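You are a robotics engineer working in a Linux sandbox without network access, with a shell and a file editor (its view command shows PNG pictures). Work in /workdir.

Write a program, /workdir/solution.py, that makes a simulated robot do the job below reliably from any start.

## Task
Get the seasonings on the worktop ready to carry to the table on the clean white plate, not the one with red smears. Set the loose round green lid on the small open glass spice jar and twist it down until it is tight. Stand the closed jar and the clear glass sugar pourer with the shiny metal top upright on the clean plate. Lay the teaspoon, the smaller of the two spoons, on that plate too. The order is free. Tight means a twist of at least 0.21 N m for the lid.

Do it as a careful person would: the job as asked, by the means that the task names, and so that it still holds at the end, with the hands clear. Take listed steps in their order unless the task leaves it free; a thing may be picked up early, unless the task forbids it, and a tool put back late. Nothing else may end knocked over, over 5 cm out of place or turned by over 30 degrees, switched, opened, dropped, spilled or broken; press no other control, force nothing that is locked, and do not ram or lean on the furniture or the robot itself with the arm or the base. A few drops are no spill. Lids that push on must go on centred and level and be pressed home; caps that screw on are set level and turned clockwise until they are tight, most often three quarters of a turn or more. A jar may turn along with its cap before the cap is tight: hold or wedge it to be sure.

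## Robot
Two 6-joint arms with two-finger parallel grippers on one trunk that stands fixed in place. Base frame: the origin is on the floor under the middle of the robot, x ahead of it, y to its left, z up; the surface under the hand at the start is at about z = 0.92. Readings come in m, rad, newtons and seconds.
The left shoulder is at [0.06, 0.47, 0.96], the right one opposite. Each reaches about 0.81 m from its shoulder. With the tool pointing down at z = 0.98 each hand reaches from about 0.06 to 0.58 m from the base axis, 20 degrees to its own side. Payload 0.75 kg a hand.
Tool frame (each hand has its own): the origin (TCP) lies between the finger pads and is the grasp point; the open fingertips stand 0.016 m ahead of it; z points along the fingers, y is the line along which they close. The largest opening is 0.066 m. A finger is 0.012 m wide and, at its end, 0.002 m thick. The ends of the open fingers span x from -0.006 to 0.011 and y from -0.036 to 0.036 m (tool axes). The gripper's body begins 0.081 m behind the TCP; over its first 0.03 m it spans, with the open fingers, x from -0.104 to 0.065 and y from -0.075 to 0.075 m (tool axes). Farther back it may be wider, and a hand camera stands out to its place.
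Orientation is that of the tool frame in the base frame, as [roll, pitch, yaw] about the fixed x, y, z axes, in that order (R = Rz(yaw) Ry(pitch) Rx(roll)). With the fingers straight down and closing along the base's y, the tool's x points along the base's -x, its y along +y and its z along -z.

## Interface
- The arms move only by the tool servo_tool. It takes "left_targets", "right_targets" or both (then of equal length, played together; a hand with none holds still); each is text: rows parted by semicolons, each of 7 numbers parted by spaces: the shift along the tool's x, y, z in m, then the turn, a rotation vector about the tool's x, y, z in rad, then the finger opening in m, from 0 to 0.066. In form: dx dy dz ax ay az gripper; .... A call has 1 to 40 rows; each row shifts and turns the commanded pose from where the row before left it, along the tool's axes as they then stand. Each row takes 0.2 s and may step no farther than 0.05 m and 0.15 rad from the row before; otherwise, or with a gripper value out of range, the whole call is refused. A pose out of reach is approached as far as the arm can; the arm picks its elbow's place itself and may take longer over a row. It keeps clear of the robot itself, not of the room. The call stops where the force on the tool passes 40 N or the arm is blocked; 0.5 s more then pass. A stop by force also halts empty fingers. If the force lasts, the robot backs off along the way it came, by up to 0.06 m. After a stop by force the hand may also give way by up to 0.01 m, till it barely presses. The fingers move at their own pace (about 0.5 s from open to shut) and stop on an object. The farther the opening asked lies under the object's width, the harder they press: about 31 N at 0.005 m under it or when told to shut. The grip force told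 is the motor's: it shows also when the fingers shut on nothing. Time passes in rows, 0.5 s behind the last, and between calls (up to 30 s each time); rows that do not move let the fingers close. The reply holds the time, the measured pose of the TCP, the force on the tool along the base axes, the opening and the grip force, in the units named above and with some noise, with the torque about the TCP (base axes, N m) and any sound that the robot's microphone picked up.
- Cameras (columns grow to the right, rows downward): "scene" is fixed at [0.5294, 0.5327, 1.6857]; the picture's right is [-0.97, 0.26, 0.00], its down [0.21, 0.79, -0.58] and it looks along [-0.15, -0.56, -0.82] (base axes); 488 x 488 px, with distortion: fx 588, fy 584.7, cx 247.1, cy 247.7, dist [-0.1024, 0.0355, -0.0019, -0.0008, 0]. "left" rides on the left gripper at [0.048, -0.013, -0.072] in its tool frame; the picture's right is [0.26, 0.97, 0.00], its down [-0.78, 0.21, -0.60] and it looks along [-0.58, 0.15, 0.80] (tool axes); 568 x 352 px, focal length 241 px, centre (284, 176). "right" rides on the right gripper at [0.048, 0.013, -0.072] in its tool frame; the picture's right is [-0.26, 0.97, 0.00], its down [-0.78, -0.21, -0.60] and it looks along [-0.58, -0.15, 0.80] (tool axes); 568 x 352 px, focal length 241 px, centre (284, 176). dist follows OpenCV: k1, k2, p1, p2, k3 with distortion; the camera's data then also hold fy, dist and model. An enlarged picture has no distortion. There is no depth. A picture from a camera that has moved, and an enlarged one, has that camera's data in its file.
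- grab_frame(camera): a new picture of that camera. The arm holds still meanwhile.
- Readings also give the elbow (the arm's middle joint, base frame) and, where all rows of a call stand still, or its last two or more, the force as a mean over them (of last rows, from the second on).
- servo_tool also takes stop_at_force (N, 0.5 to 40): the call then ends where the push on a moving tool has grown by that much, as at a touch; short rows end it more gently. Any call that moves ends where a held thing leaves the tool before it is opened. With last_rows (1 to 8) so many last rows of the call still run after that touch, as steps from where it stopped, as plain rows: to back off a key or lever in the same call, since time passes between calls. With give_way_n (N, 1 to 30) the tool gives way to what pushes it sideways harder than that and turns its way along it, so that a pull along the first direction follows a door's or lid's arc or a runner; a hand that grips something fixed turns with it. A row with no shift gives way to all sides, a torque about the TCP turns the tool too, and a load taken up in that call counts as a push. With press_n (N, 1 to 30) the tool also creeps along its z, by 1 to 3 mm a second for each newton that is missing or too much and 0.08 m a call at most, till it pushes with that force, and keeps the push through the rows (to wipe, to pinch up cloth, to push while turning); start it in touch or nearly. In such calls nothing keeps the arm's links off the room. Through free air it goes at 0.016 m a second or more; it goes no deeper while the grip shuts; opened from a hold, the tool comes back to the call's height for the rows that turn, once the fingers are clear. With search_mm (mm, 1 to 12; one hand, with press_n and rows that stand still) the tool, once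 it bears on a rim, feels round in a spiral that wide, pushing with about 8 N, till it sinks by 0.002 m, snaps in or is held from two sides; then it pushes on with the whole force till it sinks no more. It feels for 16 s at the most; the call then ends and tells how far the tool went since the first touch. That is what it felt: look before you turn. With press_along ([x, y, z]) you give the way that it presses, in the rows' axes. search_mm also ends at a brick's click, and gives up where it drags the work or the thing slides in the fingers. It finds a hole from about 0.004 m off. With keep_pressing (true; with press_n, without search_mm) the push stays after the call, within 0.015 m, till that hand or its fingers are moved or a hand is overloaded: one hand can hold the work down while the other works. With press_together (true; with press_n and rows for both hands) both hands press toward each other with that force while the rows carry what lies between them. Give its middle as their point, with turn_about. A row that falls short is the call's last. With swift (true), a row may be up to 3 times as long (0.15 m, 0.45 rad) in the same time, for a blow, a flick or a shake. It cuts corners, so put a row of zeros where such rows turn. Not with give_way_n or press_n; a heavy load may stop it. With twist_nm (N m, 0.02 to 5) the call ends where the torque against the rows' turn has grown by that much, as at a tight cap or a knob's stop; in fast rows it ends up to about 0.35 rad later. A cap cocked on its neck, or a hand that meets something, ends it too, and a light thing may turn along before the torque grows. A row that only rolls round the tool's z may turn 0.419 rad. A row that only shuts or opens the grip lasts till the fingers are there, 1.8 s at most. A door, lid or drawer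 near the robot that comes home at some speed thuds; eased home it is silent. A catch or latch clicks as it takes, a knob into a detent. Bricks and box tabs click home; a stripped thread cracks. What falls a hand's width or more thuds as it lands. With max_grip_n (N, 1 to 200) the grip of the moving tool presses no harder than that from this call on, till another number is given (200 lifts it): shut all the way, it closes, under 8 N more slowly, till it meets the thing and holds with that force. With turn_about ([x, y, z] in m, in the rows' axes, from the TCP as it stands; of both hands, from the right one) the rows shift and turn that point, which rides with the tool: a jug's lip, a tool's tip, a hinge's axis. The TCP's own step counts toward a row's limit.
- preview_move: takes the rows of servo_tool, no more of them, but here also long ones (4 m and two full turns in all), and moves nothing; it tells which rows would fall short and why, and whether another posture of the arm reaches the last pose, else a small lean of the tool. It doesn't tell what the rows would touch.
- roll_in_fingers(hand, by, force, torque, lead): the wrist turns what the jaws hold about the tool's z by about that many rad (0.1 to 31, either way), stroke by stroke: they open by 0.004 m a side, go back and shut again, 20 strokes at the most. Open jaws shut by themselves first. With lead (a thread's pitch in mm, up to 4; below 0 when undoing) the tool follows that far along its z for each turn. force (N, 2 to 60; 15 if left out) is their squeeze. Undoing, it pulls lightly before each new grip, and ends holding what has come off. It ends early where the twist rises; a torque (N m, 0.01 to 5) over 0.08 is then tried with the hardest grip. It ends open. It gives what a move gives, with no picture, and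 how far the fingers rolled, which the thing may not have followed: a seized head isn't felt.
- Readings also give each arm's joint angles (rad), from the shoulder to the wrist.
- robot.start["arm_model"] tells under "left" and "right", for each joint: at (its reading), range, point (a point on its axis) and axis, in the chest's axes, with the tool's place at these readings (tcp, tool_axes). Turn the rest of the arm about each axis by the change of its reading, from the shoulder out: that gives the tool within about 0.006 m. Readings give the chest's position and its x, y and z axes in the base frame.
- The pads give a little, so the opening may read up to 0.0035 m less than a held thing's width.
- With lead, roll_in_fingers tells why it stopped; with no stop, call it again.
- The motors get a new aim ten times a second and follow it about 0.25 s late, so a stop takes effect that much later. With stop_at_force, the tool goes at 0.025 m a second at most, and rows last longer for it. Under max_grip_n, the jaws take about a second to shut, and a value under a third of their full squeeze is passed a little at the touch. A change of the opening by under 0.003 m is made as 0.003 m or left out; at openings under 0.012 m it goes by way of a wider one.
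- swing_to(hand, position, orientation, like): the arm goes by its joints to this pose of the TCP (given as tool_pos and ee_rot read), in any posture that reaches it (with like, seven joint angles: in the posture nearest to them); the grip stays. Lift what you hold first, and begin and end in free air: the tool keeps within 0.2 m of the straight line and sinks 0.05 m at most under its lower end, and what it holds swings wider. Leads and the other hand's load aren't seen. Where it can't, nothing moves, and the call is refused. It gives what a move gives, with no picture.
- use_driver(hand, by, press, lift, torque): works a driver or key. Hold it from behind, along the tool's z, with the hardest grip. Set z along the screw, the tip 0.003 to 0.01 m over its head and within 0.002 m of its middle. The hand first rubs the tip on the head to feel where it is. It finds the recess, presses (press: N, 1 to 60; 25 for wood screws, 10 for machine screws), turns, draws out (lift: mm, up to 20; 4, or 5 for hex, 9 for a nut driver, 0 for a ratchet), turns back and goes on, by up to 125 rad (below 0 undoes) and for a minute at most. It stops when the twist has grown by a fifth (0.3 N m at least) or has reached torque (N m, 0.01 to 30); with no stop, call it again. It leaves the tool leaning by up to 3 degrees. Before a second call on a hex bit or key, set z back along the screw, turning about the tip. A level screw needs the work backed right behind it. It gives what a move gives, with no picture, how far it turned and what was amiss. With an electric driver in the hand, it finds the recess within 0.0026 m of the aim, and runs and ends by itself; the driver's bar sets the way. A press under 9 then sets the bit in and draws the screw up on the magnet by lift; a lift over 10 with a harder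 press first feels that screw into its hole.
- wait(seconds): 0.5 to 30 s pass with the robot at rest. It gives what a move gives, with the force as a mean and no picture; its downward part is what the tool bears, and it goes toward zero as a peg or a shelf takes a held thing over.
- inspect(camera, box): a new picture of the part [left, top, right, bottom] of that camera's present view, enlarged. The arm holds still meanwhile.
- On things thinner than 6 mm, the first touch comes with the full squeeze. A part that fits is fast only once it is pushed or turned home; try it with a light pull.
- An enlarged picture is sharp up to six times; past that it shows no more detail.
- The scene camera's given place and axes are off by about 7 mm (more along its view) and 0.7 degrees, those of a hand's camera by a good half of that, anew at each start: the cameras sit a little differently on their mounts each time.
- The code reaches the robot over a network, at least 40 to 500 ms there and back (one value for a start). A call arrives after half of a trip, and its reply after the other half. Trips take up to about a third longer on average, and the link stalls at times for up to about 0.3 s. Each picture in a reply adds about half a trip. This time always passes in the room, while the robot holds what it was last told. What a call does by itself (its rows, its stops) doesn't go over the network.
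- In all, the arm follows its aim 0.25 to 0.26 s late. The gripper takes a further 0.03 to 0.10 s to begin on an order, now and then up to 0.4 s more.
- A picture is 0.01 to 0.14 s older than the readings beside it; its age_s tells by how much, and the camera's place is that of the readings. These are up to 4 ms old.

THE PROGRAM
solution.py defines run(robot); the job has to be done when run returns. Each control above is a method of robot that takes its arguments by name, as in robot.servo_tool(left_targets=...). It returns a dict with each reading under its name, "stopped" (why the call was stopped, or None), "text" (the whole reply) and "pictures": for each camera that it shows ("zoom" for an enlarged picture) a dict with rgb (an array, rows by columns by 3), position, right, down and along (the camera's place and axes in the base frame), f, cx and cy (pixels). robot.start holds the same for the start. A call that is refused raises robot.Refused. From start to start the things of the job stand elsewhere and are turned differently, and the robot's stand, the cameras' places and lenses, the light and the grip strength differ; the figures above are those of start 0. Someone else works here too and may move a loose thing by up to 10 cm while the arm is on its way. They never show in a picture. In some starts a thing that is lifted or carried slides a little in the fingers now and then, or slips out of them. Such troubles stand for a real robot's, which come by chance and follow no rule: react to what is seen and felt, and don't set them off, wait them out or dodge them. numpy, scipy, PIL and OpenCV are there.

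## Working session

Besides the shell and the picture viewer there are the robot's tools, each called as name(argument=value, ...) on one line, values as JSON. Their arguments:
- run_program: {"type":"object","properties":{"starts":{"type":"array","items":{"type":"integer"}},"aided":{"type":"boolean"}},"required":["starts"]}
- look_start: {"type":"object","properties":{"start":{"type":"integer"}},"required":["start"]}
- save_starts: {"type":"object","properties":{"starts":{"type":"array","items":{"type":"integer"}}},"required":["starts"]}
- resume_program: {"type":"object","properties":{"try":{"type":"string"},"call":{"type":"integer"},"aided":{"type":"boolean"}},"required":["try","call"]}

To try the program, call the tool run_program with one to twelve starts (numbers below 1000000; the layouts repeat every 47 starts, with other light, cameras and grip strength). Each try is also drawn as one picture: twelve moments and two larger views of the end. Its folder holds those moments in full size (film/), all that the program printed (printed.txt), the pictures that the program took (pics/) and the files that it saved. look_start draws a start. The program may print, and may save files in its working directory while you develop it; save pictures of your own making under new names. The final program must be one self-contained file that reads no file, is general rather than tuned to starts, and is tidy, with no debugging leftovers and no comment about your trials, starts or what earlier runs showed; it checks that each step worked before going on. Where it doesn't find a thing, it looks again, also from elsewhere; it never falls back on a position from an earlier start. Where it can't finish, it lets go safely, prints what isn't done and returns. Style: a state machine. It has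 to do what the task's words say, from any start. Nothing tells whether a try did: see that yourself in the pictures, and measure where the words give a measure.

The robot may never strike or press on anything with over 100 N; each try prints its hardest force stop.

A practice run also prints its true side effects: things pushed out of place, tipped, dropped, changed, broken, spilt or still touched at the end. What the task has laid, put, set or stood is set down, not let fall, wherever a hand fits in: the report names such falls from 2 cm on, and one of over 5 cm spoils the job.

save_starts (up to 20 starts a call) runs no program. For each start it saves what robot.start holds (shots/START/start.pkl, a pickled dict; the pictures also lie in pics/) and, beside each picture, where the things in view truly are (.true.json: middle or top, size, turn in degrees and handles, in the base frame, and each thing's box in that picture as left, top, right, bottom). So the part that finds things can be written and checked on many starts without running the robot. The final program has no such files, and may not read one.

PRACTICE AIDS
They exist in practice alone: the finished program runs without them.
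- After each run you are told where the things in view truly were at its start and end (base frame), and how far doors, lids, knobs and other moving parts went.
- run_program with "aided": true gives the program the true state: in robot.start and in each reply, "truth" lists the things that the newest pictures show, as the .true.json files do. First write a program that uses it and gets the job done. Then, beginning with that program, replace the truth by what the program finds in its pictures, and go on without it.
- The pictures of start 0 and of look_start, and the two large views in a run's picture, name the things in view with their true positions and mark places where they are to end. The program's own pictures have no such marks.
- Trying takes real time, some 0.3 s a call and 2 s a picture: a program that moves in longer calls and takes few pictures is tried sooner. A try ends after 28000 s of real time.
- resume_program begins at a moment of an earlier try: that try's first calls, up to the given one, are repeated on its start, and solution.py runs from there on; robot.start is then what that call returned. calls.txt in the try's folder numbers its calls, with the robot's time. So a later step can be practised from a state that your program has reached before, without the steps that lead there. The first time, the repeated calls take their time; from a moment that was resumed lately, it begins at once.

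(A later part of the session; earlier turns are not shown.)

```bash
cd /workdir && cat src/a_kin.py src/b_arm.py
```

```text
"""Puts the teaspoon, the sugar pourer and the closed spice jar on the clean plate.

The arms calibrate themselves on the grain of the worktop, find the things by their shapes
and colours in the hand cameras, and work through the job as a state machine (class Job).
Lengths are in m, angles in rad; poses are 4 x 4 matrices in the base frame.
"""
import collections
import contextlib
import copy
import itertools

import cv2
import numpy as np
from scipy import ndimage
from scipy.spatial.transform import Rotation

TABLE = 0.92
OPEN = 0.066
SHOULDER = {"left": np.array([0.06, 0.47, 0.96]), "right": np.array([0.06, -0.47, 0.96])}
UPPER_ARM, FOREARM, HAND, ELBOW_SET = 0.30594, 0.3, 0.1997, 0.1974
JOINT_LOW = np.array([-2.5, -1.7, 0.33, -2.0, -1.7, -2.93])
JOINT_HIGH = np.array([2.5, 1.25, 2.9, 2.0, 2.12, 2.93])
UP = np.array([0.0, 0.0, 1.0])


# ---------------------------------------------------------------- geometry

def rot_y(a):
    c, s = np.cos(a), np.sin(a)
    return np.array([[c, 0, s], [0, 1, 0], [-s, 0, c]])


def rot_z(a):
    c, s = np.cos(a), np.sin(a)
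    return np.array([[c, -s, 0], [s, c, 0], [0, 0, 1]])


def rot(vector):
    return cv2.Rodrigues(np.asarray(vector, float))[0]


def rotvec(matrix):
    return Rotation.from_matrix(matrix).as_rotvec()


def pose(position=(0, 0, 0), axes=np.eye(3)):
    out = np.eye(4)
    out[:3, :3], out[:3, 3] = axes, position
    return out


def apply(frame, points):
    return np.asarray(points) @ frame[:3, :3].T + frame[:3, 3]


def shifted(frame, shift):
    return pose(frame[:3, 3] + shift, frame[:3, :3])


def difference(a, b):
    """Shift and turn that lead from pose b to pose a, in base axes."""
    return np.r_[a[:3, 3] - b[:3, 3], rotvec(a[:3, :3] @ b[:3, :3].T)]


def wrap(angle):
    return (angle + np.pi) % (2 * np.pi) - np.pi


def heading(angle):
    return np.array([np.cos(angle), np.sin(angle), 0.0])


def tool_axes(azimuth, pitch, roll=0.0):
    """Fingers straight down at pitch 0, level toward the azimuth at pitch pi / 2."""
    return rot_z(azimuth) @ rot_y(np.pi - pitch) @ rot_z(roll)


def forward(side, q):
    waist = rot_z(q[0])
    fore = waist @ rot_y(q[1] + q[2])
    axes = fore @ rot_z(q[3]) @ rot_y(q[4]) @ rot_z(q[5])
    upper = waist @ rot_y(q[1] + ELBOW_SET)
    return pose(SHOULDER[side] + UPPER_ARM * upper[:, 2] + FOREARM * fore[:, 2] + HAND * axes[:, 2], axes)


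def inverse(side, frame):
    """Joint angles for a tool pose, with the forearm rolled least; None if it is too far."""
    wrist = frame[:3, 3] - HAND * frame[:3, 2] - SHOULDER[side]
    cosine = (wrist @ wrist - UPPER_ARM ** 2 - FOREARM ** 2) / (2 * UPPER_ARM * FOREARM)
    if abs(cosine) > 1:
        return None
    bend = np.arccos(cosine)
    waist = np.arctan2(wrist[1], wrist[0])
    upper = (np.arctan2(np.hypot(*wrist[:2]), wrist[2])
             - np.arctan2(FOREARM * np.sin(bend), UPPER_ARM + FOREARM * cosine))
    m = (rot_z(waist) @ rot_y(upper + bend)).T @ frame[:3, :3]
    s = 1 if m[0, 2] >= 0 else -1
    return np.array([waist, upper - ELBOW_SET, bend + ELBOW_SET, np.arctan2(s * m[1, 2], s * m[0, 2]),
                     s * np.arccos(np.clip(m[2, 2], -1, 1)), np.arctan2(s * m[2, 1], -s * m[2, 0])])


def jacobian(function, x):
    base = function(x)
    return np.array([difference(function(x + 1e-5 * e), base) / 1e-5 for e in np.eye(len(x))]).T


# ---------------------------------------------------------------- arms

# What calibration finds for an arm: joint offsets, shift and turn of the camera on its mount,
# shift of the fingers on the wrist, shift and tilt of the arm's foot.
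ERROR_SPREAD = np.array([0.012] * 3 + [0.045] * 3 + [0.004] * 3 + [0.005] * 3 + [0.001] * 3
                        + [0.004, 0.004, 0.002, 0.003, 0.003])
# How far a joint's command runs ahead of it when it turns forward and backward: a part from
# friction alone (rad) and a part that grows with the weight it bears (rad per N m).
LAG_FORWARD = np.array([[0.002, 0.006, 0.006, 0, 0.001, 0], [0, -0.0019, -0.0008, 0, -0.007, 0]])
LAG_BACKWARD = np.array([[-0.002, -0.016, 0.0, 0, -0.007, 0], [0, -0.0042, -0.0022, 0, -0.009, 0]])
LEAST_TURN = np.array([0.001, 0.004, 0.001, 0, 0.001, 0])
# The hand behind its fingers as boxes in tool axes: finger rail, camera, housing, wrist.
HAND_BOXES = [((-0.03, 0.03), (-0.075, 0.075), (-0.111, -0.07)), ((0.02, 0.066), (-0.035, 0.035), (-0.1, -0.058)),
              ((-0.104, -0.03), (-0.03, 0.03), (-0.135, -0.085)), ((-0.035, 0.035), (-0.04, 0.04), (-0.24, -0.111))]
HAND_CORNERS = np.array([(0, 0.033, 0.016), (0, -0.033, 0.016)] + [c for b in HAND_BOXES for c in itertools.product(*b)])
FINGER_HULL = np.array([[0.01, 0, 0.016], [-0.001, 0, 0.016], [0.01, 0.002, 0.016], [0.029, 0, -0.042],
                        [0.029, 0.015, -0.042], [0.024, 0.035, -0.046], [-0.016, 0, -0.065], [-0.012, 0.06, -0.055]])


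class SceneCamera:
    """The fixed camera, treated like one on a hand that never moves."""

    side, joints, width = "scene", None, 0.0
    spread = np.array([1e-6] * 6 + [0.008] * 3 + [0.012] * 3 + [1e-6] * 8)

    def __init__(self):
        self.errors = np.zeros(len(self.spread))
        self.wood, self.plain_view = [0.44, -0.04, 5.0], None

    @staticmethod
    def tool_at(joints, errors=None):
        return np.eye(4)


class Arm:
    """One arm, steered in true poses: it allows for its own errors and for the friction in its joints."""

    spread = ERROR_SPREAD

    def __init__(self, robot, side):
        self.robot, self.side = robot, side
        self.errors = np.zeros(len(ERROR_SPREAD))
        self.grip, self.load = OPEN, 0.0
        self.wood, self.plain_view = [0.44, -0.04, 5.0], None
        self.note(robot.start)
        self.aim, self.adrift = self.joints, True

    def note(self, reply):
        self.reply = reply
        self.width = reply[self.side + "_gripper_width"]
        q = np.delete(reply[self.side + "_joint angles"], 2) * ([-1, 1, 1, -1, 1, -1] if self.side == "left" else 1)
        slopes = jacobian(lambda x: forward(self.side, x), q)[:3]
        self.joints = q + np.linalg.pinv(slopes) @ (reply[self.side + "_tool_pos"] - forward(self.side, q)[:3, 3])

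    def foot(self, errors):
        tilt = rot([errors[18], errors[19], 0])
        return pose(errors[15:18] + SHOULDER[self.side] - tilt @ SHOULDER[self.side], tilt)

    def tool_at(self, joints, errors=None):
        errors = self.errors if errors is None else errors
        return self.foot(errors) @ forward(self.side, joints + errors[:6]) @ pose(errors[12:15])

    @property
    def tool(self):
        return self.tool_at(self.joints)

    def finger_hulls(self):
        return [apply(self.tool, (FINGER_HULL + [0, self.width / 2, 0]) * [1, side, 1]) for side in (-1, 1)]

    def body_hulls(self):
        """Corners of the hand's parts, the forearm and the upper arm."""
        cube = 0.04 * np.array(list(itertools.product((-1, 1), repeat=3)))
        wrist, elbow = apply(self.tool, [0, 0, -HAND]), np.array(self.reply[self.side + "_elbow"])
        return ([apply(self.tool, list(itertools.product(*box))) for box in HAND_BOXES]
                + [np.r_[wrist + cube, elbow + 1.5 * cube], np.r_[elbow + 1.5 * cube, SHOULDER[self.side] + 2 * cube]])

    def azimuth(self, point):
        return np.arctan2(*(point[:2] - SHOULDER[self.side][:2])[::-1])

    def reach(self, point):
        return np.linalg.norm(point[:2] - SHOULDER[self.side][:2])

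    def solve(self, target, margin=0.0):
        """The joint readings at which the tool truly has this pose, or None if it is out of reach."""
        frame = np.linalg.inv(self.foot(self.errors)) @ target @ pose(-self.errors[12:15])
        q = inverse(self.side, frame)
        if q is not None and abs(q[4]) < 0.35:
            # The wrist is nearly straight: keep the hand in the arm's plane, or the forearm would flip.
            turn = wrap(self.azimuth(frame[:3, 3]) - np.arctan2(frame[1, 2], frame[0, 2]))
            q = inverse(self.side, pose(frame[:3, 3], rot_z(turn) @ frame[:3, :3])) if abs(turn) < 0.06 else None
        if q is None:
            return None
        q = q - self.errors[:6]
        return q if np.all(q > JOINT_LOW + margin) and np.all(q < JOINT_HIGH - margin) else None

    def lag(self, q, ways):
        """How far the commands must run ahead before the joints follow, each going its way."""
        arms = np.sin([q[1] + ELBOW_SET, q[1] + q[2], q[1] + q[2] + q[4]])
        shares = arms * (np.array([6.4, 3.8, 0.7]) + 9.8 * self.load * np.array([UPPER_ARM, FOREARM, HAND]))
        torque = np.array([0, shares.sum(), shares[1:].sum(), 0, shares[2], 0])
        return np.where(ways > 0, LAG_FORWARD[0] + LAG_FORWARD[1] * torque, LAG_BACKWARD[0] + LAG_BACKWARD[1] * torque)

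    def send(self, aims):
        """Plays joint commands as rows of servo_tool; tells whether all of them ran."""
        rows, frame = [], forward(self.side, self.aim)
        for a, b in zip([self.aim] + aims, aims):
            step = difference(forward(self.side, b), forward(self.side, a))
            parts = int(max(np.linalg.norm(step[:3]) / 0.046, np.linalg.norm(step[3:]) / 0.142)) + 1
            for k in range(1, parts + 1):
                target = forward(self.side, a + (b - a) * k / parts)
                row = np.linalg.inv(frame) @ target
                rows.append(" ".join(f"{v:.6f}" for v in (*row[:3, 3], *rotvec(row[:3, :3]), self.grip)))
                frame = target
        self.aim = aims[-1]
        for k in range(0, len(rows), 40):
            self.note(self.robot.servo_tool(**{self.side + "_targets": "; ".join(rows[k:k + 40])}))
            if self.reply["stopped"] or "out of reach" in self.reply["text"]:
                self.aim, self.adrift = self.joints, True
                return False
        return True

    def lead(self, path):
        """The commands that lead the joints along a path of readings, each ahead by its lag."""
        lead, turned, aims = self.aim - self.joints, self.joints, []
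        for q in path:
            moving = abs(q - turned) >= LEAST_TURN
            lead = np.where(moving, self.lag(q, np.sign(q - turned)), lead)
            turned = np.where(moving, q, turned)
            aims.append(turned + lead)
        return aims

    def follow(self, path):
        """Follows a path of readings, taking it up again after a stop that the posture explains: the servo falls
        short at a straight wrist, and friction reads as a large force at a straight elbow."""
        for _ in range(6):
            if self.send(self.lead(path)):
                return True
            if self.reply["stopped"] and not ("force" in self.reply["stopped"] and self.joints[2] < 0.9):
                break
            self.anchor()
            path = path[np.argmin([np.linalg.norm(difference(self.tool_at(q), self.tool)) for q in path]):]
        return False

    def swing(self, target):
        """Goes to a pose joint by joint, for long ways high over the things."""
        start, end = self.joints, self.solve(target)
        step = difference(target, self.tool)
        count = max(np.linalg.norm(step[:3]) / 0.028, np.linalg.norm(step[3:]) / 0.1, abs(end - start).max() / 0.1)
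        for rise in np.arange(0, 0.4, 0.04):
            path = [start + s * (end - start) - [0, rise * np.sin(np.pi * s), 0, 0, 0, 0] for s in ease(count)]
            heights = [apply(self.tool_at(q), HAND_CORNERS)[:, 2].min() for q in path]
            if min(heights) > min(heights[0], heights[-1]) - 0.008:
                break
        return self.follow(path)

    def glide(self, targets, pace):
        """Goes through poses in straight lines, by `pace` a row."""
        corners = [self.tool] + list(targets)
        steps = [difference(b, a) for a, b in zip(corners, corners[1:])]
        marks = np.cumsum([0] + [max(np.linalg.norm(s[:3]), 0.15 * np.linalg.norm(s[3:]), 1e-6) for s in steps])
        path = []
        for s in ease(marks[-1] / pace):
            k = min(np.searchsorted(marks, s * marks[-1]), len(steps)) - 1
            part = steps[k] * (s * marks[-1] - marks[k]) / (marks[k + 1] - marks[k])
            path.append(self.solve(pose(corners[k][:3, 3] + part[:3], rot(part[3:]) @ corners[k][:3, :3]), -0.05))
        return self.follow([q for q in path if q is not None] or [self.joints])

    def settle(self, target, within=0.0013):
        """Corrects what friction has left over; the sticky shoulder is moved only if it must be."""
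        weights = np.array([1 / 0.0003] * 3 + [1 / 0.005] * 3)
        for near in within * np.array([1, 1, 1.2, 1.5, 1.9, 2.3, 2.7, 3]):
            miss = difference(target, self.tool)
            if np.linalg.norm(miss[:3]) < near and np.linalg.norm(miss[3:]) < 12 * near:
                break
            slopes = jacobian(self.tool_at, self.joints) * weights[:, None]
            for shoulder in (1 / 0.01, 1e5):
                damping = np.diag([10, shoulder, 10, 50, 10, 10]) ** 2
                change = np.linalg.solve(slopes.T @ slopes + damping, slopes.T @ (miss * weights))
                if abs(change[1]) > 0.004:
                    break
            ways = np.sign(change)
            slack = np.maximum(ways * (self.joints + self.lag(self.joints, ways) - self.aim) - LEAST_TURN / 2, 0)
            aim = self.aim + np.where(abs(change) >= LEAST_TURN, change + 0.8 * ways * slack * (LEAST_TURN > 0), 0)
            if not self.send([aim, aim]):
                break
        return np.linalg.norm(difference(target, self.tool)[:3])

    def anchor(self):
        """Ties the command to the arm's present place, if a call has left it unknown."""
        if not self.adrift:
            return
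        here = forward(self.side, self.joints)
        with contextlib.suppress(self.robot.Refused):
            self.note(self.robot.swing_to(hand=self.side, position=here[:3, 3].tolist(),
                                          orientation=Rotation.from_matrix(here[:3, :3]).as_euler("xyz").tolist(),
                                          like=list(self.reply[self.side + "_joint angles"])))
            self.aim, self.adrift = self.joints if inverse(self.side, here) is None else inverse(self.side, here), False

    def roll(self, angle):
        """Turns the wrist alone; gives the torque that it then meets."""
        self.send([self.aim + [0, 0, 0, 0, 0, angle]])
        return -self.tool[:3, 2] @ self.reply[self.side + "_torque"]

    def seek(self):
        """Presses what the hand holds down on a rim and feels round till it sinks; gives how far it sank."""
        rows = "; ".join([f"0 0 0 0 0 0 {self.grip}"] * 5)
        self.note(self.robot.servo_tool(**{self.side + "_targets": rows}, press_n=8, search_mm=5))
        self.aim, self.adrift = self.joints, True
        return -self.reply.get(f"the {self.side} tool went since the first touch", [0, 0, 0])[2]

    def set_grip(self, opening):
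        self.grip = float(np.clip(opening, 0, OPEN))
        self.send([self.aim] * 2)


def ease(count):
    """Shares of a way that start and end gently, about `count` steps' worth."""
    t = np.linspace(0, 1, int(1.3 * count) + 3)[1:]
    return t - 0.8 * np.sin(2 * np.pi * t) / (2 * np.pi)
```

```bash
cd /workdir && cat src/c_cal.py src/d_find.py
```

```text
# ---------------------------------------------------------------- pictures

def blur(image, sigma):
    return cv2.GaussianBlur(image, (0, 0), sigma)


def sample(image, uv):
    """Bilinear values of an image at an array of pixel places; 0 outside."""
    flat = np.asarray(uv, np.float32).reshape(-1, 2)
    padded = np.zeros((-(-len(flat) // 1024) * 1024, 2), np.float32)
    padded[:len(flat)] = flat
    values = cv2.remap(image, padded.reshape(-1, 1024, 2), None, cv2.INTER_LINEAR)
    return values.reshape((-1,) + image.shape[2:])[:len(flat)].reshape(uv.shape[:-1] + image.shape[2:])


class Sheet:
    """A grid over the worktop: rows run along x, columns along y."""

    def __init__(self, step, x=(0.18, 0.82), y=(-0.56, 0.56)):
        self.step, self.origin = step, np.array([x[0], y[0]])
        self.shape = (round((x[1] - x[0]) / step), round((y[1] - y[0]) / step))

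    def place(self, cells, height=0.0):
        xy = self.origin + self.step * np.asarray(cells, float)
        return np.concatenate([xy, np.full(xy.shape[:-1] + (1,), TABLE + height)], -1)

    def points(self, height=0.0):
        return self.place(np.moveaxis(np.indices(self.shape), 0, -1), height)

    def cells(self, points):
        return (np.asarray(points)[..., :2] - self.origin) / self.step


def ramp(x, zero, one):
    return np.clip((x - zero) / (one - zero), 0, 1)


class View:
    """A picture, the place from which it was truly taken, and what its colours suggest."""

    def __init__(self, owner, picture, hidden=(), enlarged=False):
        self.owner, self.joints, self.rgb, self.enlarged = owner, owner.joints, np.asarray(picture["rgb"]), enlarged
        self.lens = np.array([[picture["f"], 0, picture["cx"]],
                              [0, picture.get("fy", picture["f"]), picture["cy"]], [0, 0, 1]])
        if picture.get("dist") is not None:
            self.rgb = cv2.undistort(self.rgb, self.lens, np.array(picture["dist"]))
        u, _, vt = np.linalg.svd(np.array([picture["right"], picture["down"], picture["along"]]).T)
        self.mount = np.linalg.inv(owner.tool_at(self.joints, 0 * owner.errors)) @ pose(picture["position"], u @ vt)
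        self.slack = np.zeros(6)
        self.update()
        self.clear = np.ones(self.rgb.shape[:2], np.float32)
        self.clear = self.without(hidden).clear
        self.read_colours()

    def in_tool(self, errors):
        return pose(self.mount[:3, 3] + errors[6:9], rot(errors[9:12]) @ self.mount[:3, :3])

    def model(self, errors):
        return self.owner.tool_at(self.joints, errors) @ self.in_tool(errors)

    def update(self):
        frame = self.model(self.owner.errors)
        self.eye, self.axes = frame[:3, 3] + self.slack[:3], rot(self.slack[3:]) @ frame[:3, :3]

    def box_round(self, points):
        """The part of the picture in which this view's camera now sees some points."""
        view = copy.copy(self)
        view.joints = self.owner.joints
        view.update()
        pixels, size = view.project(points), np.array(self.clear.shape[::-1])
        low = np.clip(pixels.min(0), 0, size - 80)
        return [int(v) for v in (*low, *np.clip(pixels.max(0), low + 80, size))]

    def without(self, bodies):
        """This view, less the parts of the picture that bodies with these corners cover."""
        view = copy.copy(self)
        view.clear = self.clear.copy()
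        for corners in bodies:
            ahead = corners[(corners - self.eye) @ self.axes[:, 2] > 0.006]
            if len(ahead):
                hull = cv2.convexHull(self.project(ahead).astype(np.int32))
                cv2.fillConvexPoly(view.clear, hull, 0)
                cv2.polylines(view.clear, [hull], True, 0, 7)
        return view

    def project(self, points):
        q = (np.asarray(points) - self.eye) @ (self.axes @ self.lens.T)
        return np.where(q[..., 2:] > 0.005, q[..., :2] / np.maximum(q[..., 2:], 0.005), -1000.0)

    def from_above(self, image, sheet, height=0.0):
        """The image as it falls on a level plane, on the sheet's grid."""
        plane = np.array([[0, sheet.step, sheet.origin[0]], [sheet.step, 0, sheet.origin[1]],
                          [0, 0, TABLE + height]])
        plane[:, 2] -= self.eye
        ahead = (np.arange(sheet.shape[0])[:, None] * (self.axes[:, 2] @ plane[:, 1])
                 + np.arange(sheet.shape[1]) * (self.axes[:, 2] @ plane[:, 0]) > -self.axes[:, 2] @ plane[:, 2])
        return ahead * cv2.warpPerspective(image, self.lens @ self.axes.T @ plane, sheet.shape[::-1],
                                           flags=cv2.INTER_LINEAR | cv2.WARP_INVERSE_MAP)

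    def on_worktop(self):
        """The pixels that look at the middle of the worktop."""
        rows, columns = np.indices(self.clear.shape)
        rays = np.dstack([columns, rows, np.ones_like(rows)]) @ (self.axes @ np.linalg.inv(self.lens)).T
        hits = self.eye[:2] + rays[..., :2] * (TABLE - self.eye[2]) / np.minimum(rays[..., 2:], -0.001)
        return (abs(hits - [0.5, 0]) < [0.22, 0.5]).all(2)

    def showing(self, colour, floor):
        """The rating for a colour; on the white plate, steel and sugar show by their texture instead."""
        return self.colours["busy" if colour == "grey" and floor > 0.004 else colour]

    def read_colours(self):
        """Rates each pixel from 0 to 1 for the colours of the job, with the wood as the colour standard."""
        red, light, blue = np.moveaxis(np.log(blur(self.rgb.astype(np.float32), 0.8) + 4), 2, 0)
        warm, green = red - blue, light - 0.67 * red - 0.33 * blue
        wood = (warm > 0.22) & (warm < 0.8) & (abs(green + 0.03) < 0.1) & (light > 4.3) & (self.clear > 0)
        wood &= self.on_worktop()
        if wood.mean() > 0.08:
            self.owner.wood = [float(np.median(x[wood])) for x in (warm, green, light)]
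        warm, green, light = warm / self.owner.wood[0], green - self.owner.wood[1], light - self.owner.wood[2]
        plain = ramp(abs(green - 0.01), 0.15, 0.07)
        pale = plain * ramp(warm, 0.85, 0.25) * ramp(warm, -0.7, -0.4)
        white = pale * ramp(cv2.morphologyEx(light, cv2.MORPH_OPEN, np.ones((7, 7))), 0.1, 0.35)
        olive = ramp(green, 0.07, 0.19) * ramp(green, 0.48, 0.38) * ramp(warm, 0.2, 0.5) * ramp(warm, 2.0, 1.5)
        edges = ramp(cv2.morphologyEx(light, cv2.MORPH_GRADIENT, np.ones((3, 3))), 0.1, 0.3)
        self.colours = {
            "busy": cv2.morphologyEx(edges, cv2.MORPH_CLOSE, cv2.getStructuringElement(cv2.MORPH_ELLIPSE, (7, 7))),
            "wood": plain * ramp(warm, 0.5, 0.75) * ramp(warm, 1.9, 1.5) * ramp(light, -0.9, -0.6),
            "white": white, "pale": pale, "grey": pale - white, "olive": olive,
            "jar": np.minimum(olive + pale * ramp(light, -0.15, 0.1), 1),
            "blue": ramp(warm, -0.3, -0.7),
            "green": ramp(green, 0.12, 0.5) * ramp(warm, -0.9, -0.6) * ramp(warm, 0.9, 0.6)}


# ---------------------------------------------------------------- self-calibration

GRAIN = Sheet(0.001)
SLACK_SPREAD = np.array([0.0002] * 3 + [0.0006] * 3)
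# From coarse to fine: the grain's scales (mm), how far to search across and along it (mm), the matches' noise.
GRAIN_STAGES = [((2, 8), (36, 64), 0.003), ((2, 8), (10, 30), 0.001), ((1, 4), (4, 12), 0.0005), ((1, 4), (3, 8), 0.0003)]
FINGER_OUTLINE = np.array([[0.0164, -0.004], [0.0098, 0.016], [-0.0008, 0.016], [-0.004, -0.004]])


def grain(view, fine, coarse):
    """The wood's grain between two scales (mm) as seen from above, and where it shows."""
    shown = view.from_above(view.colours["wood"] * view.clear, GRAIN) > 0.5
    near = np.zeros(GRAIN.shape, np.uint8)
    drop = view.eye[2] - TABLE
    cv2.circle(near, GRAIN.cells(view.eye).astype(int)[::-1].tolist(), int(min(2.5 * drop, 0.002 * view.lens[0, 0]) / GRAIN.step), 1, -1)
    mask = cv2.erode(near & shown, np.ones((7, 7), np.uint8)).astype(np.float32)
    grey = np.log(view.from_above(view.rgb[..., 1:].sum(2).astype(np.float32), GRAIN) + 10) * mask
    band = blur(grey, fine) / (blur(mask, fine) + 1e-4) - blur(grey, coarse) / (blur(mask, coarse) + 1e-4)
    band *= mask
    size = (6 * coarse + 1,) * 2
    return band / np.sqrt(cv2.blur(band * band, size) / (cv2.blur(mask, size) + 1e-4) + 1e-5), mask


def match_grain(first, second, reach, half=24):
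    """Cells of one grain picture, their places in another, and how well those are fixed along y."""
    (a, mask_a), (b, mask_b) = first, second
    shared = cv2.blur(mask_a * mask_b, (2 * half, 2 * half))
    ri, rj = half + reach[0], half + reach[1]
    found = []
    for i, j in np.argwhere(shared[ri:-ri:28, rj:-rj:28] > 0.6) * 28 + (ri, rj):
        r = cv2.matchTemplate(b[i - ri:i + ri, j - rj:j + rj], a[i - half:i + half, j - half:j + half],
                              cv2.TM_CCOEFF_NORMED)
        m, n = np.unravel_index(r.argmax(), r.shape)
        if r[m, n] < 0.55 or m in (0, len(r) - 1):
            continue
        bend_x = 2 * r[m, n] - r[m - 1, n] - r[m + 1, n] + 1e-9
        bend_y, dn = 0.0, 0.0
        if 2 <= n < r.shape[1] - 2:
            bend_y = (2 * r[m, n] - r[m, n - 2] - r[m, n + 2]) / 4 + 1e-9
            dn = (r[m, n + 2] - r[m, n - 2]) / (8 * bend_y)
        dm = (r[m + 1, n] - r[m - 1, n]) / (2 * bend_x)
        found.append((i, j, i + m + dm - reach[0], j + n + dn - reach[1], min(bend_y / bend_x, 1) ** 0.5))
    return np.array(found).reshape(-1, 5)


def hit_table(view, rays):
    """Where rays of a camera meet the worktop, and how that changes with the camera's pose."""
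    d = rays @ view.axes.T
    d *= (TABLE - view.eye[2]) / d[:, 2:]
    by_shift = np.eye(3)[:2] - (d[:, :2] / d[:, 2:])[:, :, None] * UP
    return (view.eye + d)[:, :2], np.concatenate([by_shift, np.cross(d[:, None], by_shift)], 2)


def finger_pixels(view, mount, corners, opening):
    """Pixels of points (tool x, z) on the inner faces of the two fingers."""
    points = np.array([[[x, s * opening / 2, z] for x, z in corners] for s in (-1, 1)])
    q = (points - mount[..., None, None, :3, 3]) @ (mount[..., None, :3, :3] @ view.lens.T)
    return q[..., :2] / q[..., 2:]


def find_fingertips(views):
    """Pixels of the open fingertips, which stand still in a hand's pictures while all else moves."""
    view = views[0]
    light = np.mean([np.minimum(v.rgb.max(2), 130) for v in views], 0).astype(np.float32)
    light = blur(light, 0.8)
    best = view.mount
    for step, gap in ((0.0016, 3.0), (0.0005, 1.5), (0.00015, 1.2)):
        mounts = np.array([shifted(best, step * np.array(s)) for s in itertools.product(range(-7, 8), repeat=3)])
        corners = finger_pixels(view, mounts, FINGER_OUTLINE, OPEN)
        edges = np.diff(corners, axis=2)
        normals = edges[..., ::-1] * np.array([[[1, -1]], [[-1, 1]]]) / np.linalg.norm(edges, axis=-1, keepdims=True)
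        along = corners[:, :, :-1] + edges * np.linspace(0.1, 0.9, 9).reshape(-1, 1, 1, 1, 1)
        contrast = sample(light, along + gap * normals) - sample(light, along - gap * normals)
        best = mounts[contrast.sum((0, 2, 3)).argmax()]
    return finger_pixels(view, best, FINGER_OUTLINE[1:3], OPEN).mean(1)


def adjust(views, pairs, tips, noise):
    """One robust least-squares step on the arms' joint and camera errors; gives the share of good matches."""
    owners = list(dict.fromkeys(view.owner for view in views))
    size = len(ERROR_SPREAD)
    own = {owner: slice(size * k, size * (k + 1)) for k, owner in enumerate(owners)}
    start = size * len(owners)
    state = np.concatenate([owner.errors for owner in owners] + [view.slack for view in views])
    weight = np.concatenate([owner.spread for owner in owners] + [SLACK_SPREAD] * len(views)) ** -2
    normal, gradient = np.diag(weight), -weight * state
    chains = np.zeros((len(views), 6, len(state)))
    for i, view in enumerate(views):
        chains[i, :, own[view.owner]] = jacobian(view.model, view.owner.errors)
        chains[i, :, start + 6 * i:start + 6 * i + 6] = np.eye(6)
    good = []
    for (i, j), (rays_i, rays_j, firm) in pairs.items():
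        (a, by_i), (b, by_j) = hit_table(views[i], rays_i), hit_table(views[j], rays_j)
        w = np.c_[np.ones(len(firm)), firm] / noise
        good += list(abs(a - b)[:, 0] < 3 * noise)
        w /= np.sqrt(1 + ((a - b) * w) ** 2)
        rows = (by_i * w[..., None]).reshape(-1, 6) @ chains[i] - (by_j * w[..., None]).reshape(-1, 6) @ chains[j]
        normal += rows.T @ rows
        gradient -= rows.T @ ((a - b) * w).ravel()
    for arm in tips:
        view = next(v for v in views if v.owner is arm)
        miss = np.array([(finger_pixels(view, view.in_tool(arm.errors + e), FINGER_OUTLINE[1:3], OPEN).mean(1)
                          - tips[arm]).ravel() for e in np.r_[np.zeros((1, size)), 1e-5 * np.eye(size)]]) / 0.7
        rows = (miss[1:] - miss[0]).T / 1e-5
        normal[own[arm], own[arm]] += rows.T @ rows
        gradient[own[arm]] -= rows.T @ miss[0]
    state += np.linalg.solve(normal, gradient)
    for owner in owners:
        owner.errors = state[own[owner]]
    for view, slack in zip(views, state[start:].reshape(-1, 6)):
        view.slack = slack
        view.update()
    return np.mean(good) if good else 0.0


def align(views, tips, stages):
    """Finds the errors of joints and camera mounts that make the wood's grain agree in the views."""
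    share = 0.0
    for scales, reach, noise in stages:
        layers = [grain(view, *scales) for view in views]
        pairs = {}
        for i, j in itertools.combinations(range(len(views)), 2):
            found = match_grain(layers[i], layers[j], reach)
            if len(found) > 3:
                pairs[i, j] = ((GRAIN.place(found[:, :2]) - views[i].eye) @ views[i].axes,
                               (GRAIN.place(found[:, 2:4]) - views[j].eye) @ views[j].axes, found[:, 4])
        for _ in range(8):
            share = adjust(views, pairs, tips, noise)
    return share


def calibrate(views, arms):
    """Calibrates each arm by itself, then all cameras together; tells whether the outcome is believable."""
    tips = {}
    for arm in arms:
        own = [view for view in views if view.owner is arm and not view.enlarged]
        tips[arm] = find_fingertips(own)
        align(own, {arm: tips[arm]}, GRAIN_STAGES[:3])
    for view in views:
        view.update()
    share = align(views, tips, GRAIN_STAGES)
    return share > 0.8 and all(max(abs(arm.errors / arm.spread)) < 4.5 for arm in arms)


# ---------------------------------------------------------------- finding the things

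# The things as parts: colour, share in the score, and shape (of round parts: radius, lowest and highest point).
PARTS = {
    "plate": [("white", 1.0, (0.1, 0.02, 0.02))],
    "lid": [("green", 1.0, (0.0193, 0.0, 0.018))],
    "jar": [("jar", 0.45, (0.0205, 0.002, 0.068)), ("olive", 0.15, (0.0195, 0.054, 0.068)),
            ("busy", 0.4, (0.0175, 0.08, 0.1))],
    "closed jar": [("jar", 0.15, (0.0205, 0.002, 0.067)), ("olive", 0.35, (0.0195, 0.053, 0.067)),
                   ("green", 0.5, (0.0193, 0.086, 0.104))],
    "pourer": [("grey", 0.6, (0.031, 0.0025, 0.0285)), ("busy", 0.4, (0.033, 0.001, 0.0275))],
    "spoon": [("grey", 0.57, "handle"), ("grey", 0.43, "bowl")],
}
# The teaspoon from the end of its handle to the tip of its bowl: place along it, half width, height.
SPOON = np.array([[-0.065, 0.0045, 0.002], [-0.053, 0.0045, 0.0025], [-0.04, 0.004, 0.004], [-0.027, 0.0037, 0.006],
                  [-0.014, 0.0032, 0.009], [-0.001, 0.0026, 0.0115], [0.012, 0.002, 0.013], [0.028, 0.008, 0.01],
                  [0.037, 0.013, 0.009], [0.047, 0.0145, 0.009], [0.057, 0.013, 0.009], [0.066, 0.008, 0.009]])
SPOON_PARTS = {"handle": slice(0, 7), "bowl": slice(7, 12)}
# A colour that each thing shows, whichever way it is seen, at a height over its middle.
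CUES = {"plate": ("white", 0.01), "lid": ("green", 0.009), "jar": ("olive", 0.062), "pourer": ("grey", 0.018),
        "closed jar": ("green", 0.096), "spoon": ("grey", 0.009)}
SURE = {"plate": 0.4, "lid": 0.4, "jar": 0.28, "pourer": 0.34, "spoon": 0.25}
SEARCH = Sheet(0.004, y=(-0.5, 0.5))


def round_outline(radius, low, high, places, eye, gap):
    """Points just inside and just outside the outline of upright cylinders, as an eye sees them."""
    offset = eye[:2] - places[:, :2]
    limit = np.arccos(np.minimum(radius / np.linalg.norm(offset, axis=1, keepdims=True), 1))
    count, levels = (15, 0) if high == low else (7, 2 if high - low < radius else 4)
    arc = np.linspace(-0.9, 0.9, count)
    front, back = arc * limit, np.pi + arc * (np.pi - limit)
    angles = np.c_[front if eye[2] > low else back, back if eye[2] > high else front, np.tile([-1, 1], levels) * limit]
    angles += np.arctan2(offset[:, 1:], offset[:, :1])
    heights = np.r_[[low] * count, [high] * count, np.repeat(np.linspace(low, high, levels + 2)[1:-1], 2)]
    lift = np.r_[[-0.6] * count, [0.6] * count, [0] * 2 * levels] * (high > low)
    return [np.stack([places[:, :1] + (radius + g) * np.cos(angles), places[:, 1:2] + (radius + g) * np.sin(angles),
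                      np.broadcast_to(heights + g * lift, angles.shape)], -1) for g in (-gap, gap)]


def spoon_outline(part, places, gap):
    """Points just inside and just outside the outline of the spoon's handle or bowl."""
    rows, tip = SPOON[SPOON_PARTS[part]], (-0.069 if part == "handle" else 0.07)
    c, s, sides = np.cos(places[:, 2:]), np.sin(places[:, 2:]), []
    for g in (-gap, gap):
        half = np.maximum(rows[:, 1] + g, 0)
        along, across = np.r_[rows[:, 0], rows[:, 0], [tip + np.sign(tip) * g] * 2], np.r_[half, -half, 0.001, -0.001]
        heights = np.interp(along, SPOON[:, 0], SPOON[:, 2])
        sides.append(np.stack([places[:, :1] + c * along - s * across, places[:, 1:2] + s * along + c * across,
                               np.broadcast_to(heights, (len(places), len(heights)))], -1))
    return sides


def match(name, places, views, gap, floor=0.0):
    """How well a thing's outline fits the pictures at each place (x, y, turn), and how much of it they show."""
    base, weights = (TABLE + floor) * UP, np.array([part[1] for part in PARTS[name]])
    total, seen = np.zeros((2, len(weights), len(places)))
    for k, (colour, _, shape) in enumerate(PARTS[name]):
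        outline = spoon_outline(shape, places, gap) if name == "spoon" else None
        for view in views:
            inner, outer = (view.project(points + base)
                            for points in outline or round_outline(*shape, places, view.eye - base, gap))
            distance = np.linalg.norm(view.eye - base - places * [1, 1, 0], axis=1)
            shown = sample(view.clear, inner) * sample(view.clear, outer)
            shown *= np.minimum(0.001 * view.lens[0, 0] / distance[:, None], 1.7) ** 2
            step = sample(view.showing(colour, floor), inner) - sample(view.showing(colour, floor), outer)
            total[k] += (shown * step).mean(1)
            seen[k] += shown.mean(1)
    return weights @ (total / (seen + 0.1)), weights @ seen


def refine(name, place, views, floor=0.0):
    turns = (-1, 0, 1) if name == "spoon" else (0,)
    moves = np.array(list(itertools.product((-1, 0, 1), (-1, 0, 1), turns))) * [1, 1, 20]
    for step, gap in ((0.003, 0.005), (0.0015, 0.003), (0.0007, 0.002), (0.0003, 0.0015)):
        for _ in range(5):
            best = moves[match(name, place + step * moves, views, gap, floor)[0].argmax()]
            place = place + step * best
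            if not best.any():
                break
    return place


def find(name, views, near, within, floor=0.0):
    """Up to three places (x, y, turn) where a thing might be, no farther than `within` from a point."""
    colour, height = CUES[name]
    seen = sum(v.from_above(v.clear, SEARCH, floor + height) for v in views)
    cue = sum(v.from_above(v.showing(colour, floor) * v.clear, SEARCH, floor + height) for v in views) / (seen + 0.2)
    if name == "plate":
        cue = cv2.blur(cue * np.minimum(seen, 1), (31, 31)) / (cv2.blur(np.minimum(seen, 1), (31, 31)) + 0.1)
    cells = cue > 0.4
    if name == "spoon":
        spots = blur(cue, 2) - blur(cue, 5)
        cells = (spots > 0.1) & (spots == ndimage.maximum_filter(spots, 3))
    places = SEARCH.place(np.argwhere(cells)) * [1, 1, 0]
    if name == "spoon":
        # The cue marks the bowl; try the handle all round it.
        turns = np.arange(0, 2 * np.pi, 0.07)
        places = (places[:, None] + np.c_[-0.047 * np.cos(turns), -0.047 * np.sin(turns), turns]).reshape(-1, 3)
    places = places[np.linalg.norm(places[:, :2] - near[:2], axis=1) < within]
    found = []
    scores = match(name, places, views, 0.006, floor)[0] if len(places) else np.zeros(0)
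    while len(found) < 3 and len(places):
        found.append(places[scores.argmax()])
        others = np.linalg.norm(places[:, :2] - found[-1][:2], axis=1) > 0.025
        places, scores = places[others], scores[others]
    return found


def fit_lid(place, views, floors):
    """The score, place and height of the lid's lower edge that suit the pictures best, for a lid near a place."""
    places = place + 0.001 * np.array(list(itertools.product(range(-6, 7), range(-6, 7), [0])))
    unlikely = (np.linalg.norm(places - place, axis=1) / 0.015) ** 2
    scores = np.array([match("lid", places, views, 0.002, floor)[0] - unlikely for floor in floors])
    i, j = np.unravel_index(scores.argmax(), scores.shape)
    return scores[i, j], places[j], floors[i]
```

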